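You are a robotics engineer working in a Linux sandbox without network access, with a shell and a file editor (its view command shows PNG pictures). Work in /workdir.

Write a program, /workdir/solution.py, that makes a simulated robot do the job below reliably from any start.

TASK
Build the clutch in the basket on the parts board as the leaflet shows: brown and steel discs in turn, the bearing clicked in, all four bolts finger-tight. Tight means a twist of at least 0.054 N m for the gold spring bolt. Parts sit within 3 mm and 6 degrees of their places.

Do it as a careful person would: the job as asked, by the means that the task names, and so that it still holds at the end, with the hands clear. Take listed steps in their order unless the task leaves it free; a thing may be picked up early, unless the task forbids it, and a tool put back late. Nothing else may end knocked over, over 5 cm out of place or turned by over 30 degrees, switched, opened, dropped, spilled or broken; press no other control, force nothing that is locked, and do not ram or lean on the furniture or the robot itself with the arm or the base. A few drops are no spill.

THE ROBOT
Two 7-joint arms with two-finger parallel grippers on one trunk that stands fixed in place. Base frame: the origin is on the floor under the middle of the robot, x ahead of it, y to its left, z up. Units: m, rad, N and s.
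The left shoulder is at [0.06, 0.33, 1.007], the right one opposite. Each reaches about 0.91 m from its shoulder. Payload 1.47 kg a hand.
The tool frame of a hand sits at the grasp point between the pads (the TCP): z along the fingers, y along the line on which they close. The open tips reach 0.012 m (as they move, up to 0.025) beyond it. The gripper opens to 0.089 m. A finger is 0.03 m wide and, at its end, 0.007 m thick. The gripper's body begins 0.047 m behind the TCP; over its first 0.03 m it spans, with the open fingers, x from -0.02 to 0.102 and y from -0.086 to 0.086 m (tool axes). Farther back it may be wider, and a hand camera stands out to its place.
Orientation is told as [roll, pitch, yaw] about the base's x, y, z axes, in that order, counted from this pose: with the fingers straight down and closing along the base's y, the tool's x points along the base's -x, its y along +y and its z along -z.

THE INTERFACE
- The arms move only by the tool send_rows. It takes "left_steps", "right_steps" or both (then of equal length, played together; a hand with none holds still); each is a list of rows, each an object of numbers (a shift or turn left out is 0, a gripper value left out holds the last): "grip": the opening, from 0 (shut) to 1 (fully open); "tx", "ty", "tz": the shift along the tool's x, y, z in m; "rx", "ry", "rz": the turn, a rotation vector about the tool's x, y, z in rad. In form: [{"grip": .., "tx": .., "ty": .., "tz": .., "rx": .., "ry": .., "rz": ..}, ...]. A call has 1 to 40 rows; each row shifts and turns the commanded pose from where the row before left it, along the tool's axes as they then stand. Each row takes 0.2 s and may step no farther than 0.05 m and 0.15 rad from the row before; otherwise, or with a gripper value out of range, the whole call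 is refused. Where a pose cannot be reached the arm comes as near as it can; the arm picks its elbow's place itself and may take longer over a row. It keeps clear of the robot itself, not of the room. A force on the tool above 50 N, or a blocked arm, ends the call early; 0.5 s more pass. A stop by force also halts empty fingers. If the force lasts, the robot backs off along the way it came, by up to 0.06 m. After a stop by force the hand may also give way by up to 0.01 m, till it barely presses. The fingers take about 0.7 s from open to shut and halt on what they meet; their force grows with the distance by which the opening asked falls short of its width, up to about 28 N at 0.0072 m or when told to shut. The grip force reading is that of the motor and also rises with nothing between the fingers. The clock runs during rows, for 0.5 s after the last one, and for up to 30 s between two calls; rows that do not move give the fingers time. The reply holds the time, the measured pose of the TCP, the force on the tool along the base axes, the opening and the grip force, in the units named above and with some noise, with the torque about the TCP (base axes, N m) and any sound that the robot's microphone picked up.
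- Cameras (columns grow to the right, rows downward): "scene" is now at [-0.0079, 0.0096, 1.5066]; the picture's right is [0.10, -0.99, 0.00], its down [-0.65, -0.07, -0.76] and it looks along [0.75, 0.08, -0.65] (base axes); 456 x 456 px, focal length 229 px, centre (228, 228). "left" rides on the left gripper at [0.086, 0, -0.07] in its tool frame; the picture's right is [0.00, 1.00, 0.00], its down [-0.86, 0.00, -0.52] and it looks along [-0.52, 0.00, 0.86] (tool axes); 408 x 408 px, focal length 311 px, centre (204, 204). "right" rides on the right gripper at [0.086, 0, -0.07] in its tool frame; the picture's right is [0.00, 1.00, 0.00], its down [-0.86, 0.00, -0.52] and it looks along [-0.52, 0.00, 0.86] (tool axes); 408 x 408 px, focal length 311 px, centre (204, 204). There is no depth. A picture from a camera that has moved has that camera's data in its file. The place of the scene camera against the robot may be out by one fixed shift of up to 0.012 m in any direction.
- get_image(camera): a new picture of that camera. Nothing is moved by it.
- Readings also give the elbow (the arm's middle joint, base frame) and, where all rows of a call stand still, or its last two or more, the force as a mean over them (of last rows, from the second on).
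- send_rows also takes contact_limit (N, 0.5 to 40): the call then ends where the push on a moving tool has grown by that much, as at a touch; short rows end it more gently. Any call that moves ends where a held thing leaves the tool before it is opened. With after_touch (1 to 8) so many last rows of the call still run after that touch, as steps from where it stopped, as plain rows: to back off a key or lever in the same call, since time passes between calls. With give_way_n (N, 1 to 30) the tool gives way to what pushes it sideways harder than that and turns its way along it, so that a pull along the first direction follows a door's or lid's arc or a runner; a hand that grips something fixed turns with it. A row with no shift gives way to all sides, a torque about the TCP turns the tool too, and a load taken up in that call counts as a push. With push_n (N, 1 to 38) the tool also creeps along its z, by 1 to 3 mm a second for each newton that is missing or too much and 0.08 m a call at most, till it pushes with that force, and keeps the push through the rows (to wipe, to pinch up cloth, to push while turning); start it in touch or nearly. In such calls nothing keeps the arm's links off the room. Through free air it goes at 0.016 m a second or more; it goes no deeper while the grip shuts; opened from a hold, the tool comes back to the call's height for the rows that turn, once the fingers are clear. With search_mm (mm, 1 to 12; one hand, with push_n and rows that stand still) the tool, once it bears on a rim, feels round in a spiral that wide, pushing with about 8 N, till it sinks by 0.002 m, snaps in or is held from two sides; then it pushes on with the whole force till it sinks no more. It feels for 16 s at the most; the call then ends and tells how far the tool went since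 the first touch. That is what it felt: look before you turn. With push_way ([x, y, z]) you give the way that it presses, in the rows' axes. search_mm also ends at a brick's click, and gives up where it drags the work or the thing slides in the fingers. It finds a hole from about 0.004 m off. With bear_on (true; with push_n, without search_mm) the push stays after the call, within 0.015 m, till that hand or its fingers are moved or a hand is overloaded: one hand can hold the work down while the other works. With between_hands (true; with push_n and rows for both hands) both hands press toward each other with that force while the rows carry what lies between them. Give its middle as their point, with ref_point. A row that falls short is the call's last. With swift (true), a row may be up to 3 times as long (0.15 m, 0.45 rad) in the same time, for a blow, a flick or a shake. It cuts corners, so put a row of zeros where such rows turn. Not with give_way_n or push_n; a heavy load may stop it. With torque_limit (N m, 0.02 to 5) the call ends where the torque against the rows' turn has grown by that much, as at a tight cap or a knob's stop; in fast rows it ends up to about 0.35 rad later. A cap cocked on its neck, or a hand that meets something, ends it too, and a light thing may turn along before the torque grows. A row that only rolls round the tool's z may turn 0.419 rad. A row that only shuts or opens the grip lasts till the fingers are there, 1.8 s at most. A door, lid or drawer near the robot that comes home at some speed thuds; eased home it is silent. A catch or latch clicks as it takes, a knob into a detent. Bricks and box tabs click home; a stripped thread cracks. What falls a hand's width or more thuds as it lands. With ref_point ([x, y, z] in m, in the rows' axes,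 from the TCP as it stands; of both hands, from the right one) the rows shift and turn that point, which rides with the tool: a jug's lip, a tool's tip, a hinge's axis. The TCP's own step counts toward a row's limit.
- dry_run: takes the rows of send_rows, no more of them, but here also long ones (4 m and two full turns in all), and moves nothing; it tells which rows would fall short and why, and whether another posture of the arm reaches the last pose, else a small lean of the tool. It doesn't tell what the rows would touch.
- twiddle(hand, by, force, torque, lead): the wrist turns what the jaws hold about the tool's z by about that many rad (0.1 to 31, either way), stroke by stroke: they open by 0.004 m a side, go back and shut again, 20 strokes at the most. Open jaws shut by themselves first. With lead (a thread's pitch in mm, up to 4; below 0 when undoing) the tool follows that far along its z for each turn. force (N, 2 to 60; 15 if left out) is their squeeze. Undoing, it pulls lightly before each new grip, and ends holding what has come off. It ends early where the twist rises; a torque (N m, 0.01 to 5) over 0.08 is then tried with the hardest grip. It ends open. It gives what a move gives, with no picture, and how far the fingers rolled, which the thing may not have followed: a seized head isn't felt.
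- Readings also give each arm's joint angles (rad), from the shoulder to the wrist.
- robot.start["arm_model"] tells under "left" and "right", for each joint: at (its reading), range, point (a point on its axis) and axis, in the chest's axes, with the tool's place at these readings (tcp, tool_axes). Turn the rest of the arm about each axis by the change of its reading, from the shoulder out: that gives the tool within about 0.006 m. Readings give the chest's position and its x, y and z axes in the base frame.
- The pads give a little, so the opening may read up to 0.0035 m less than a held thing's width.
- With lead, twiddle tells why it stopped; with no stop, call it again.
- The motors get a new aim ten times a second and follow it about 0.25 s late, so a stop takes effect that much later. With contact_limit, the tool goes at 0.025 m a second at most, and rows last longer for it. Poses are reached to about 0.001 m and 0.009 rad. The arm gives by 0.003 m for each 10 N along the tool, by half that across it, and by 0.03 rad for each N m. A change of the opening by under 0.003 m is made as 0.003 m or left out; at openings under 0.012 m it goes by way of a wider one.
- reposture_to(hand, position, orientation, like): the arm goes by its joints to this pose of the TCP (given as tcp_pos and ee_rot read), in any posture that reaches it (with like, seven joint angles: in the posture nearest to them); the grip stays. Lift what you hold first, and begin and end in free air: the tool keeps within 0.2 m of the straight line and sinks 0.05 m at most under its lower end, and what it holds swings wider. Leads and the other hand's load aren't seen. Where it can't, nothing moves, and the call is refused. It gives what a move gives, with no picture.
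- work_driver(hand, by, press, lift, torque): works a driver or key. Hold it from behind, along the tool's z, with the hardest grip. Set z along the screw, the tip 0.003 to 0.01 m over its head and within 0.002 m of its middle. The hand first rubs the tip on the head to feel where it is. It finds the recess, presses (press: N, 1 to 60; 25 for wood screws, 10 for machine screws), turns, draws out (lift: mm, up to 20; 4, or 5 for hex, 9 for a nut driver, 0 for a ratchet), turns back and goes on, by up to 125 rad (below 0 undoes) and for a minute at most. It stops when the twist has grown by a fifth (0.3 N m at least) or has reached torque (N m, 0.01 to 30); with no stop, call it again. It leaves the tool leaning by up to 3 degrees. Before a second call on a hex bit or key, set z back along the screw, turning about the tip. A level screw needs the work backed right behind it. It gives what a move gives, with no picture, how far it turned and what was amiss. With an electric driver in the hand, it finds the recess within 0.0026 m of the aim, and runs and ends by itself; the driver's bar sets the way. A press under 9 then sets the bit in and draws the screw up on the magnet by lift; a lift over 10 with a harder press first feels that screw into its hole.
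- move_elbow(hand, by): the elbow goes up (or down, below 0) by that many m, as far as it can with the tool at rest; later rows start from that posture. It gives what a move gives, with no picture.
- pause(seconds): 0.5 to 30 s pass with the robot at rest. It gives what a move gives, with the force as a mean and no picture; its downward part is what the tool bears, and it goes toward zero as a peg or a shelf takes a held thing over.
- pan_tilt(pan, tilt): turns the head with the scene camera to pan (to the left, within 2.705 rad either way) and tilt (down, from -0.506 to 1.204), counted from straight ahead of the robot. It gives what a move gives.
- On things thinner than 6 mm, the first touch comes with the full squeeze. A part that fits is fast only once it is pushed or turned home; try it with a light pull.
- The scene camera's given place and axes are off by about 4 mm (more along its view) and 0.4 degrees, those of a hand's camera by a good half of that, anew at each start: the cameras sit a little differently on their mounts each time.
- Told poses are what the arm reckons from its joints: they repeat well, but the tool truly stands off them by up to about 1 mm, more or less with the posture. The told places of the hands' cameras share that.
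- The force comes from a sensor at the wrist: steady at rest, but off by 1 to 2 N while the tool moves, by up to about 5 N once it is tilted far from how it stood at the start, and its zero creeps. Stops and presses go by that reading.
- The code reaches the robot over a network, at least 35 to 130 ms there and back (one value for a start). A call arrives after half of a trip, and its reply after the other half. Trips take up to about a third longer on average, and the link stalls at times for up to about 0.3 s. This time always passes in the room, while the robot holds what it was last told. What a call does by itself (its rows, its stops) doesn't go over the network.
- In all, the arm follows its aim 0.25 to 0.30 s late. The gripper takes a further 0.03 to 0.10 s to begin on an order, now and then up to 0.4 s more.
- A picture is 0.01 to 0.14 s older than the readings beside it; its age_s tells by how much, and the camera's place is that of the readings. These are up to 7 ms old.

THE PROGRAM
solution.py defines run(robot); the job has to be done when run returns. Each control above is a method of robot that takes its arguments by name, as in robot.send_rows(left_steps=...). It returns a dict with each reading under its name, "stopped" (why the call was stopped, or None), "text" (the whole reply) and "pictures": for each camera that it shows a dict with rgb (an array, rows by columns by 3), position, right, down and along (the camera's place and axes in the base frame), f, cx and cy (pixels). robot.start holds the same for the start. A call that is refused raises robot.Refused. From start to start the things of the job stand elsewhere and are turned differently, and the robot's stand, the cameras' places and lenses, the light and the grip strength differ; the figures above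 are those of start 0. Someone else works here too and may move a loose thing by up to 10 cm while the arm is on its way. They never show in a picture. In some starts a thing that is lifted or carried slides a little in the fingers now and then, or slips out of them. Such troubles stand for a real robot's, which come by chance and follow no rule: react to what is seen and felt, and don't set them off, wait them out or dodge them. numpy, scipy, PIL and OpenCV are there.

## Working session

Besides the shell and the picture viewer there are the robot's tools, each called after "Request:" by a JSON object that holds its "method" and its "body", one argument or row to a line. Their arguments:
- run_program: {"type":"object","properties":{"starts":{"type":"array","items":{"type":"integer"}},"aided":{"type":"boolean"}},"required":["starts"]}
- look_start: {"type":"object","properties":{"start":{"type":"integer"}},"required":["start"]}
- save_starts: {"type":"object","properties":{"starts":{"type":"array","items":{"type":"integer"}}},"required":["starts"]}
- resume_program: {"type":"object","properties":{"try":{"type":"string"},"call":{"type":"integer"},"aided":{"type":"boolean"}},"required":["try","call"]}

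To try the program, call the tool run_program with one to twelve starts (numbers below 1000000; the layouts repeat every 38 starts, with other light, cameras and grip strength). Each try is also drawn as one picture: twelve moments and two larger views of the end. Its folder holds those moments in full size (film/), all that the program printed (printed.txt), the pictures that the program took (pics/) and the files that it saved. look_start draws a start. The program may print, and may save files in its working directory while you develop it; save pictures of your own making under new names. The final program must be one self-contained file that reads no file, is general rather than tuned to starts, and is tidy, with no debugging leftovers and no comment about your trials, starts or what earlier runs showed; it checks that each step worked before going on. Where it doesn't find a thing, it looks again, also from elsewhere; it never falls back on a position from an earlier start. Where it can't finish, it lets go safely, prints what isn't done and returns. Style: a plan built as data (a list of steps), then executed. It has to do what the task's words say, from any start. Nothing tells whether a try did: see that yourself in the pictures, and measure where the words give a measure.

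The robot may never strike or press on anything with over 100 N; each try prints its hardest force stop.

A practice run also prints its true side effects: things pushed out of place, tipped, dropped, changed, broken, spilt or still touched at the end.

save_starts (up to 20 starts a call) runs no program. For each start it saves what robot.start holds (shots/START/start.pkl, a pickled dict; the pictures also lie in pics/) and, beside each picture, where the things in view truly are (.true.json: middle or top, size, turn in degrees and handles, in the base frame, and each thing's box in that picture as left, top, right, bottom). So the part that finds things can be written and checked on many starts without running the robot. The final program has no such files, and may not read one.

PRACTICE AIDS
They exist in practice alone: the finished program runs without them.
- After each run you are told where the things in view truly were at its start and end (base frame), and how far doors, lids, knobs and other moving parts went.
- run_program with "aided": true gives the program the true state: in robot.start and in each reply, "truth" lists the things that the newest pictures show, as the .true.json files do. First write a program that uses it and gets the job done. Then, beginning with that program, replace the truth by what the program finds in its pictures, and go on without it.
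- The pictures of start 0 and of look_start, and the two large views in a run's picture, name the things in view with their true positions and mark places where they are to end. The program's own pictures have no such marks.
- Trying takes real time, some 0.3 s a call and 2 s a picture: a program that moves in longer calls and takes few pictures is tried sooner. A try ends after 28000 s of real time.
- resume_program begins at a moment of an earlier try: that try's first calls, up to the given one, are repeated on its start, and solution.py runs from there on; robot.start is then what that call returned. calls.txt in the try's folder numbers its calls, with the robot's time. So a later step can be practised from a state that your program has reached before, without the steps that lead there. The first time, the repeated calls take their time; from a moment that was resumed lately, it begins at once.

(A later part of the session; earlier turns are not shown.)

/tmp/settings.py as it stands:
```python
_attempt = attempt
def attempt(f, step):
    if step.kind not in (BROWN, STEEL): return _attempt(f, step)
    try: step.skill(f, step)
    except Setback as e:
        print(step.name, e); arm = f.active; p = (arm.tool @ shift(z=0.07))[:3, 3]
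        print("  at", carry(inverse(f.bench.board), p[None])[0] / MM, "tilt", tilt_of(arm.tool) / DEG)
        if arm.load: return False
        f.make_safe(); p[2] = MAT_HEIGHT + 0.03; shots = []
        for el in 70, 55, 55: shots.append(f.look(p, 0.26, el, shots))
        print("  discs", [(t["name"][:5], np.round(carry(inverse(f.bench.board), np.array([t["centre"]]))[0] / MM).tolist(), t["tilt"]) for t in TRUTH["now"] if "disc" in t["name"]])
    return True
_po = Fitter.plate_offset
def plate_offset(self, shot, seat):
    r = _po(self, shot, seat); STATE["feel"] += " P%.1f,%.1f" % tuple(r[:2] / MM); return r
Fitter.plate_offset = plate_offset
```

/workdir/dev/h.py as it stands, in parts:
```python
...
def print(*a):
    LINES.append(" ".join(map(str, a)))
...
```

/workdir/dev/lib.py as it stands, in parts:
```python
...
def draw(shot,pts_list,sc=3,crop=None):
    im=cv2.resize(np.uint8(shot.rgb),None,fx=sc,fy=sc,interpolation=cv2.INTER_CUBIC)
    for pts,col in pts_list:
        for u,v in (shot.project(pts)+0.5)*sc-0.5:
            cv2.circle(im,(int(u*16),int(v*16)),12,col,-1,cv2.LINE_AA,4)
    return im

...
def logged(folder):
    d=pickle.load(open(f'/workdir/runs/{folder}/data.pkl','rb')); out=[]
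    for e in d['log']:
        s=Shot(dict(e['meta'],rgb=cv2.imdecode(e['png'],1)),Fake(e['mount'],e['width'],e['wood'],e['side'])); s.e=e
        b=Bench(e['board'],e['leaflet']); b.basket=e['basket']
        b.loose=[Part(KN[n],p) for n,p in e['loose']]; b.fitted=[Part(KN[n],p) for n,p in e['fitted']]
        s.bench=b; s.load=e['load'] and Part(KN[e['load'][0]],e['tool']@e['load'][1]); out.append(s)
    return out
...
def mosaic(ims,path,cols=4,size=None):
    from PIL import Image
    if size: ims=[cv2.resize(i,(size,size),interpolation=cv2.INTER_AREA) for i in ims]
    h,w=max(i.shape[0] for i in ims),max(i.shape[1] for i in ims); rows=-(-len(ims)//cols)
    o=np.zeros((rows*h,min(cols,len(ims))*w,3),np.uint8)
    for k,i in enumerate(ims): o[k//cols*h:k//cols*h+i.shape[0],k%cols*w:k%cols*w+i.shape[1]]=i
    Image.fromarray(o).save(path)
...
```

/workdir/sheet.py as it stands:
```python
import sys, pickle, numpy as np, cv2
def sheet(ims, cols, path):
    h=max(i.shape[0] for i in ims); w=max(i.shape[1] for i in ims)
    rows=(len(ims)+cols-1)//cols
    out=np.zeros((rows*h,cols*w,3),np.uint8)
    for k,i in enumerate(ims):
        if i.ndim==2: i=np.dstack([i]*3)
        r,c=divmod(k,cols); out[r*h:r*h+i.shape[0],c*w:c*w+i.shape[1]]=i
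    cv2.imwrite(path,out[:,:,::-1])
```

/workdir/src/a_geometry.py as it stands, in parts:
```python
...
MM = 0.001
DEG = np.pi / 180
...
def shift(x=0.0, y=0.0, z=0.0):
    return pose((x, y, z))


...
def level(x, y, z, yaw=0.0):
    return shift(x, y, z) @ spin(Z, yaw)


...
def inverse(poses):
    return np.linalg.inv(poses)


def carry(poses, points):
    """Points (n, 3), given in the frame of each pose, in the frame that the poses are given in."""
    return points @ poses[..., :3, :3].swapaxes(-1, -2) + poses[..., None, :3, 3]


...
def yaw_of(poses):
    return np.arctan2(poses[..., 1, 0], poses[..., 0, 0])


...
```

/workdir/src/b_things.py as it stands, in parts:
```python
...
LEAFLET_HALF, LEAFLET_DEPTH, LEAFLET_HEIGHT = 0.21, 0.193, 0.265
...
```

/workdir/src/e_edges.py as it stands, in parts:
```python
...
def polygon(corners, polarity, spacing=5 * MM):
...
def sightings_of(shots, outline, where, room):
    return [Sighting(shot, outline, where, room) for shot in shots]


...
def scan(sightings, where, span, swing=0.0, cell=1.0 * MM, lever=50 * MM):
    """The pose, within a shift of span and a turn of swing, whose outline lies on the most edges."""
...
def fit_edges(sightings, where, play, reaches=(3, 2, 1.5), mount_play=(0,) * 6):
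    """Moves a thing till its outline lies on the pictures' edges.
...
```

View /tmp/v.png

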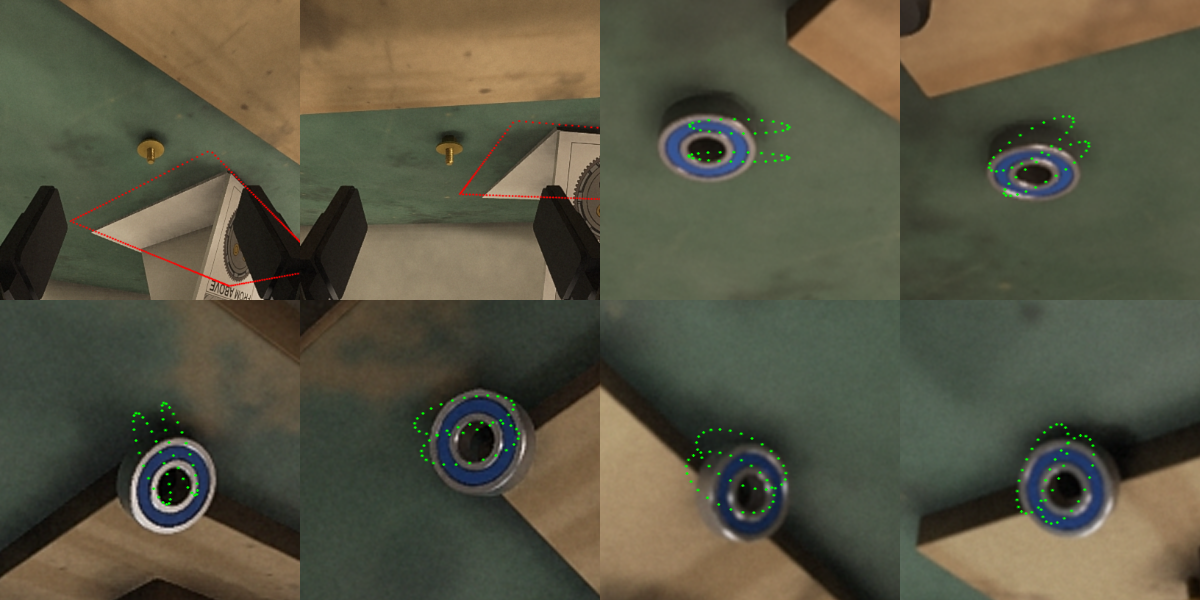

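```bash
cd /workdir && cat > /tmp/a.py <<'EOF'
exec(open('/workdir/dev/lib.py').read())
ims=[]
H=LEAFLET_HALF
def outline():
    face=polygon([(0,-H,0),(LEAFLET_DEPTH/2,-H,LEAFLET_HEIGHT),(LEAFLET_DEPTH/2,H,LEAFLET_HEIGHT),(0,H,0)],1)
    return face[face[:,2]<0.12]
for f in sorted(glob.glob('runs/031_*')):
    S=logged(f[5:]); cal=[s for s in S if s.e['step'].startswith('finding')]
    L=S[len(cal)].bench.leaflet
    ts=[t for s in S for t in s.e['truth'] or [] if 'leaflet' in t['name']]; t=ts[0]
    T=level(t['centre'][0],t['centre'][1],L[2,3],(t['yaw']+90)*DEG)@shift(-LEAFLET_DEPTH/2)
    for s in cal: s.arm.mount=[x for x in S[len(cal):] if x.e['side']==s.e['side']][0].arm.mount if any(x.e['side']==s.e['side'] for x in S[len(cal):]) else s.arm.mount
    e=lambda L:"%s %.1f"%(((inverse(T)@L)[:3,3]/MM).round(),yaw_of(inverse(T)@L)/DEG)
    t0=time.time(); sg=sightings_of(cal,outline(),L,None); L1=scan(sg,L,0.03,4*DEG,3*MM,0.2)
    L2,share,_=fit_edges(sg,L1,(5,5,1,0,0,2),(5,3,2))
    print(f[-4:],e(L),'|',e(L1),'|',e(L2),round(share,2),round(time.time()-t0,1))
    if f[-4:] in('1150','1147','1153'):
        for s in cal[-6:][1:6:2]: ims.append(draw(s,[(carry(T,outline()[:,:3]),(255,0,0)),(carry(L2,outline()[:,:3]),(0,255,0))],1))
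mosaic(ims,'/tmp/v.png',3,330)
EOF
python3 /tmp/a.py
```

```text
1140 [ 0. -6.  0.] 0.1 | [ 9. -3.  0.] 0.1 | [ 8. -4. -0.] 0.2 0.77 0.4
1147 [  1. -11.   0.] -1.2 | [10. -2.  0.] -0.3 | [ 9. -2.  1.] -0.2 0.59 0.4
1150 [ 2. -3.  0.] 0.1 | [5. 0. 0.] 0.1 | [ 1. -1.  5.] 0.3 0.59 0.7
1152 [1. 3. 0.] 0.3 | [ 7. -0.  0.] -0.5 | [4. 1. 2.] -0.5 0.45 0.5
1153 [ 1. -1.  0.] -1.1 | [ 7. -1.  0.] -0.3 | [ 9. -1. -0.] -0.6 0.67 0.4
1156 [ 0. -4.  0.] -0.3 | [ 6. -1.  0.] -1.1 | [ 2. -0.  4.] -0.4 0.7 0.4
1157 [-3. -1.  0.] -1.0 | [ 9. -4.  0.] -0.1 | [ 8. -4. -0.] -0.3 0.6 0.4
1164 [-10.  37.   0.] -4.8 | [ 7. 23.  0.] -0.5 | [ 6. 24.  1.] -0.5 0.54 0.6
1167 [  1. -17.   0.] 0.6 | [ 7. -5.  0.] 0.6 | [ 7. -4.  1.] 0.4 0.51 0.5
1172 [  1. -19.   0.] -0.6 | [ 7. -1.  0.] 1.1 | [ 9. -2. -1.] 0.6 0.68 0.4
1174 [ -5. -14.   0.] -1.7 | [8. 0. 0.] 0.1 | [ 8.  0. -0.] 0.4 0.59 0.4
1176 [ 2. -8.  0.] -1.0 | [5. 1. 0.] -1.0 | [4. 1. 2.] -0.7 0.39 0.3
```

View /tmp/v.png

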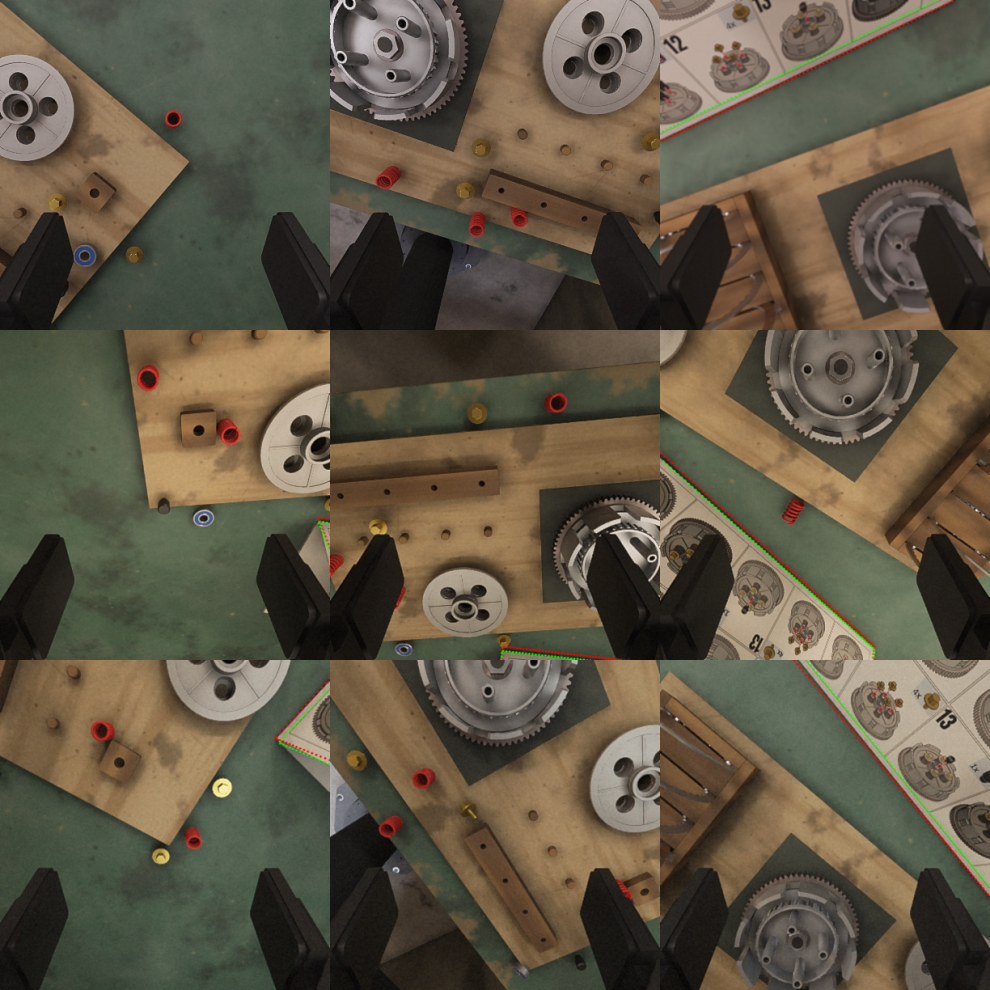

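```bash
cd /workdir && wc -l src/*.py && cat build.sh dev.sh && cat src/a_geometry.py src/b_things.py
```

```text
  123 src/a_geometry.py
  188 src/b_things.py
  342 src/c_arm.py
  135 src/d_pictures.py
  154 src/e_edges.py
  193 src/f_parts.py
  147 src/g_grips.py
  181 src/h_eyes.py
  318 src/i_work.py
   54 src/j_plan.py
 1835 total
#!/bin/bash
# build.sh [extra files]: concatenates src/*.py (+ extras) into solution.py
cd /workdir; cat src/[a-z]_*.py "$@" > solution.py; python -c "import ast;ast.parse(open('/workdir/solution.py').read())"
#!/bin/bash
# dev.sh "python settings" [try step] : builds src + harness; with try/step embeds that state and prints the call number
cd /workdir; echo "$1" > /tmp/settings.py
if [ -n "$2" ]; then python3 - "$2" "$3" >> /tmp/settings.py <<'PY'
import sys,pickle,base64
b=pickle.load(open(f'/workdir/runs/{sys.argv[1]}/data.pkl','rb'))['states'][int(sys.argv[2])]
print('RESUME=%r; FIRST=%s'%(base64.b64encode(b),sys.argv[2])); print('call',pickle.loads(b)['calls'],file=sys.stderr)
PY
fi
./build.sh dev/h.py /tmp/settings.py; python3 -c "exec(open('solution.py').read())" && wc -l solution.py
"""Builds the clutch of the leaflet in the basket on the parts board.

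The job is a list of steps (PLAN, at the end of the file). Each step finds its part with the
cameras, fits it, and checks the result before the next one begins.

Poses are 4 x 4 matrices in the robot's base frame. Lengths are in m and angles in rad.
"""
import contextlib
import copy
import functools
import itertools
from dataclasses import dataclass, field

import cv2
import numpy as np
from scipy.spatial.transform import Rotation

MM = 0.001
DEG = np.pi / 180
X, Y, Z = np.eye(3)


class Setback(Exception):
    """A try at a step went wrong in a way that another try may mend."""


# --------------------------------------------------------------------------- geometry

def norm(v):
    return np.linalg.norm(v, axis=-1)


def unit(v):
    return np.asarray(v, float) / norm(v)[..., None]


def pose(position=(0, 0, 0), axes=np.eye(3)):
    result = np.eye(4)
    result[:3, :3], result[:3, 3] = axes, position
    return result


def shift(x=0.0, y=0.0, z=0.0):
    return pose((x, y, z))


def spin(axis, angle=1.0):
    return pose(axes=Rotation.from_rotvec(np.asarray(axis, float) * angle).as_matrix())


def level(x, y, z, yaw=0.0):
    return shift(x, y, z) @ spin(Z, yaw)


def aligned(position, z_axis, y_axis):
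    """The pose with this z axis whose y axis comes nearest to y_axis."""
    x_axis = unit(np.cross(y_axis, z_axis))
    return pose(position, np.array([x_axis, np.cross(unit(z_axis), x_axis), unit(z_axis)]).T)


def moved(poses, by):
    result = np.array(poses)
    result[..., :3, 3] += by
    return result


def inverse(poses):
    return np.linalg.inv(poses)


def carry(poses, points):
    """Points (n, 3), given in the frame of each pose, in the frame that the poses are given in."""
    return points @ poses[..., :3, :3].swapaxes(-1, -2) + poses[..., None, :3, 3]


def rotation_vector(poses):
    return Rotation.from_matrix(poses[..., :3, :3]).as_rotvec()


def yaw_of(poses):
    return np.arctan2(poses[..., 1, 0], poses[..., 0, 0])


def tilt_of(poses):
    return np.arccos(np.clip(poses[..., 2, 2], -1, 1))


def heading(angle):
    return np.stack([np.cos(angle), np.sin(angle), np.zeros_like(angle)], -1)


def wrapped(angle, period=2 * np.pi):
    return (angle + period / 2) % period - period / 2


def between(start, end, step=0.04, turn=0.14):
    """Evenly spaced poses on the straight way from start (left out) to end."""
    way, rotation = end[:3, 3] - start[:3, 3], rotation_vector(inverse(start) @ end)
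    count = int(np.ceil(max(norm(way) / step, norm(rotation) / turn, 1) - 1e-9))
    return [moved(start @ spin(rotation, k / count), way * k / count) for k in range(1, count + 1)]


def edge_points(xs, ys, zs, spacing):
    """Points on the edges of a box."""
    sides = [np.linspace(a, b, int(np.ceil(abs(b - a) / spacing)) + 1) for a, b in (xs, ys, zs)]
    grid = np.stack(np.meshgrid(*sides), -1).reshape(-1, 3)
    return grid[((grid == grid.min(0)) | (grid == grid.max(0))).sum(1) > 1]


def circle(radius, z=0.0, count=24, x=0.0, y=0.0):
    return heading(np.arange(count) * 2 * np.pi / count) * radius + (x, y, z)


def ramp(values, zero, one):
    return np.clip((values - zero) / (one - zero), 0, 1)


def grid_points(xs, ys):
    return np.stack(np.meshgrid(xs, ys, [0.0], indexing="ij"), -1)[:, :, 0]


def ticks(half, step):
    return np.arange(-round(half / step), round(half / step) + 1) * step

# --------------------------------------------------------------------------- the things of the job
# The board's frame and the basket's frame have their origin in the middle of the mat's top, with
# x pointing away from the front edge. A part's frame has z along its axis, from its lower end up.

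MAT_HEIGHT = 0.754  # above the floor; refined by touch
MAT_HALF = 80 * MM
BOARD_TOP, TABLE_TOP = -2 * MM, -14 * MM
BOARD_X, BOARD_Y = (-0.15, 0.13), (-0.35, 0.29)
FURNITURE = [  # x from, x to, y from, y to, top
    (*BOARD_X, *BOARD_Y, BOARD_TOP),
    (-MAT_HALF, MAT_HALF, -MAT_HALF, MAT_HALF, 0.0),
    (-0.140, 0.120, 0.148, 0.268, 0.023),  # disc rack
    (-0.109, -0.081, -0.316, -0.114, 0.017),  # bolt rail
    (0.022, 0.058, -0.308, -0.272, 0.011),  # pin block
    *[(-0.036, -0.024, y - 0.006, y + 0.006, 0.007) for y in (-0.14, -0.19, -0.24, -0.29)],  # pegs
    (-0.90, 0.70, -0.90, -0.72, 2.0),  # wall
]
WOOD = np.array([0.2, -0.33])  # the board's colour: logs of red and of blue over green
LEAFLET_HALF, LEAFLET_DEPTH, LEAFLET_HEIGHT = 0.21, 0.193, 0.265

WALL_INSIDE, WALL_OUTSIDE, WALL_TOP, SLOT_HALF = 56 * MM, 60.6 * MM, 46 * MM, 9.4 * MM
GEAR_RADIUS, GEAR_TOP = 69 * MM, 9 * MM
HUB_INSIDE, HUB_OUTSIDE, HUB_TOP = 39.5 * MM, 44.5 * MM, 34.5 * MM
SHAFT_TOP, STACK_FLOOR = 30 * MM, 19.5 * MM
POST_RADIUS, POST_HOLE, POST_TOP = 4.5 * MM, 2.65 * MM, 56 * MM
POSTS = 27 * MM * heading(np.array([45, -135, -45, 135]) * DEG)
DISC_INSIDE, DISC_OUTSIDE, TAB_HALF = 45.8 * MM, 54.4 * MM, 7 * MM
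PLATE_FACE, CUP_RADIUS, BOSS_RADIUS = 15.2 * MM, 9.7 * MM, 16.5 * MM


@dataclass(frozen=True)
class Kind:
    name: str
    cylinders: tuple  # along the axis, in mm: from, to, radius
    patch: float = 0.0  # the area of its colour in a picture from above, in square mm
    handles: tuple = (0,)  # the cylinders that may be gripped
    opening: float = 16 * MM  # of the fingers, when they come down round it
    rests: tuple = ((0, (0,)),)  # tilts at which it can lie, each with tilts from which it settles there

    @property
    def body(self):
        return np.array(self.cylinders) * MM

    @property
    def length(self):
        return self.body[-1, 1]

    @property
    def radius(self):
        return self.body[:, 2].max()

    def rims(self, count=24):
        """For each cylinder, points round its two ends."""
        return np.array([np.vstack([circle(r, low, count), circle(r, high, count)]) for low, high, r in self.body])


BROWN = Kind("brown disc", ((0, 3, 62),))
STEEL = Kind("steel disc", ((0, 1.6, 54),))
PLATE = Kind("pressure plate", ((0, 12, 39), (12, 15.5, 54), (15.5, 26, 16.5)), 9000, (2,), 46 * MM)
BEARING = Kind("bearing", ((0, 8, 13),), 520, (0,), 35 * MM)
SEAL = Kind("bearing's blue seal", ((7.8, 8, 10.8),), 330)
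SPRING = Kind("spring", ((0, 28, 8.8),), 420, (0,), 27 * MM, ((0, (0, 15)), (90, (90,))))
BOLT = Kind("bolt", ((0, 12, 3), (12, 14, 10), (14, 22, 5.4)), 300, (0, 1, 2), 27 * MM,
            ((0, (0,)), (60, (60, 72)), (122, (122, 137))))
PIN = Kind("lifter pin", ((0, 1.5, 3.7), (1.5, 8, 4.5), (8, 18, 7), (18, 19, 6.2)), 200, (2,), 23 * MM,
           ((0, (0,)), (90, (90, 105, 120))))

RACK_Y = 0.208
RACK = [(BROWN, x, 0.056) for x in (-0.010, -0.046, -0.082, -0.118)] + [(STEEL, x, 0.051) for x in (0.026, 0.062, 0.098)]


@dataclass(eq=False)
class Part:
    kind: Kind
    pose: np.ndarray
    shots: list = field(default_factory=list)  # close pictures of it as it lies now

    @property
    def middle(self):
        return self.pose[:3, 3] + self.pose[:3, 2] * self.kind.length / 2


class Bench:
    """What is known of the work place, and the room that it leaves for the arms."""

    CORNER, CELLS = np.array([-0.7, -0.9]), (1300, 1600)

    def __init__(self, board, leaflet=None):
        self.board, self.basket = board, board
        self.leaflet = board @ shift(0.17) if leaflet is None else leaflet  # the middle of its front edge
        self.loose = []  # Parts, with poses in the base frame
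        self.fitted = []  # Parts, with poses in the basket's frame

    def set_board(self, board):
        """Takes the board to be at this pose, with the discs in its rack."""
        self.__init__(board)
        for kind, slot, height in RACK:
            self.loose.append(Part(kind, board @ shift(slot, RACK_Y, height) @ spin(Y, 90 * DEG)
                                   @ level(0, 0, -kind.length / 2, 22.5 * DEG)))

    def is_open(self, point):
        """Whether a point is on the part of the table where small parts lie, off basket, rack and leaflet."""
        local, on_leaflet = carry(inverse(self.board), point[None])[0], carry(inverse(self.leaflet), point[None])[0]
        return (rectangle_mask(local, (-0.21, 0.35), (-0.55, 0.14)) and norm(local[:2]) > GEAR_RADIUS and local[2] < 0.05
                and not rectangle_mask(on_leaflet, (-0.008, LEAFLET_DEPTH), (-LEAFLET_HALF - 0.02, LEAFLET_HALF + 0.02)))

    def free_spots(self, kind, room):
        """Up to two flat spots on the board with room for a part, as near to the robot as may be."""
        spots = carry(self.board, grid_points(np.arange(-0.138, 0.12, 0.01), np.arange(-0.34, 0.12, 0.01)).reshape(-1, 3))
        free = sum(room.gap(spots, round(kind.radius / MM) + extra) > -0.5 * MM for extra in (8, 16, 24, 32, 45, 60))
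        flat = np.abs(room.gap(spots, -9) - room.gap(spots, 9)) < 0.5 * MM
        far = np.hypot(spots[:, 0] - 0.06, np.abs(spots[:, 1]) + 0.33)  # from the farther shoulder
        costs = np.where(flat & (free > 0), 8 * np.maximum(far, 0.55) - 0.5 * free, np.inf)
        chosen = []
        while len(chosen) < 2 and np.isfinite(costs.min()):
            chosen.append(spots[costs.argmin()])
            costs[norm(spots - chosen[-1]) < 0.12] = np.inf
        return chosen

    def heights(self, without=None):
        """A map of the highest thing over each square millimetre, in the board's frame."""
        grid = np.full(self.CELLS, TABLE_TOP, np.float32)
        to_board = inverse(self.board)

        def raise_to(outline, top):
            cells = np.round((outline[:, 1::-1] - self.CORNER[::-1]) / MM).astype(np.int32)
            cells = np.clip(cells, 0, np.array(self.CELLS[::-1]) - 1)
            column, row, columns, rows = cv2.boundingRect(cells)
            inside = np.zeros((rows, columns), np.uint8)
            cv2.fillConvexPoly(inside, cv2.convexHull(cells - (column, row)), 1)
            patch = grid[row:row + rows, column:column + columns]
            np.maximum(patch, top, out=patch, where=inside > 0)

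        for x0, x1, y0, y1, top in FURNITURE:
            raise_to(grid_points((x0, x1), (y0, y1)).reshape(-1, 3), top)
        for share in np.arange(0, 1, 0.05):
            xs, ys = np.array([share, 2 - share]) * LEAFLET_DEPTH / 2, np.array([-1, 1]) * (LEAFLET_HALF + 0.025)
            raise_to(carry(to_board @ self.leaflet, grid_points(xs, ys).reshape(-1, 3)), share * LEAFLET_HEIGHT + 0.01)
        basket = to_board @ self.basket
        raise_to(carry(basket, circle(GEAR_RADIUS)), GEAR_TOP)
        raise_to(carry(basket, circle(WALL_OUTSIDE)), SHAFT_TOP)
        for inner, outer, top in (HUB_INSIDE, HUB_OUTSIDE, HUB_TOP), (WALL_INSIDE, WALL_OUTSIDE, WALL_TOP):
            ring = carry(basket, np.vstack([circle(inner, count=48), circle(outer, count=48)]))
            for k in range(48):
                raise_to(ring[[k - 1, k, 48 + (k - 1) % 48, 48 + k]], top)
        for x, y, _ in POSTS:
            raise_to(carry(basket, circle(POST_RADIUS, x=x, y=y)), POST_TOP)
        placed = [Part(part.kind, self.basket @ part.pose) for part in self.fitted]
        for part in placed + [part for part in self.loose if part is not without]:
            for rims in carry(to_board @ part.pose, part.kind.rims().reshape(-1, 3)).reshape(-1, 48, 3):
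                raise_to(rims, rims[:, 2].max())
        return HeightMap(grid, to_board, self.CORNER)


class HeightMap:
    def __init__(self, grid, to_board, corner):
        self.grids, self.to_board, self.corner = {0: grid}, to_board, corner

    def gap(self, points, berth=0):
        """How far each point is above the highest (or, below 0, lowest) within berth (mm) of it."""
        if berth not in self.grids:
            brush = cv2.getStructuringElement(cv2.MORPH_ELLIPSE if berth < 5 else cv2.MORPH_RECT, (2 * abs(berth) + 1,) * 2)
            self.grids[berth] = (cv2.dilate if berth > 0 else cv2.erode)(self.grids[0], brush)
        grid = self.grids[berth]
        local = points @ self.to_board[:3, :3].T + self.to_board[:3, 3]
        cells = np.clip(np.round((local[..., :2] - self.corner) / MM).astype(int), 0, np.array(grid.shape) - 1)
        return local[..., 2] - grid[cells[..., 0], cells[..., 1]]

    def finger_gap(self, tools, width, berth):
        """For each tool pose, how far the fingers could sink before they touch something."""
        return self.gap(carry(tools, finger_points(width)), berth).min(-1)

    def hand_gap(self, tools, width, berth):
        """The same for the whole hand."""
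        body = self.gap(carry(tools, body_points(width)), berth + 7).min(-1) - 4 * MM
        return np.minimum(self.finger_gap(tools, width, berth), body)

    def resting(self, kind, where):
        """A part's pose, raised or lowered so that it just stands on what is under it."""
        return moved(where, -self.gap(carry(where, kind.rims().reshape(-1, 3)), -3).min() * Z)

    def arm_gap(self, joints):
        """The same for the links between the given joint positions."""
        shares = np.linspace(0, 1, 5)[:, None, None, None]
        points = joints[:, 2:6] * shares + joints[:, 3:7] * (1 - shares)
        return self.gap(points, 62).min((0, 2)) - 62 * MM
```

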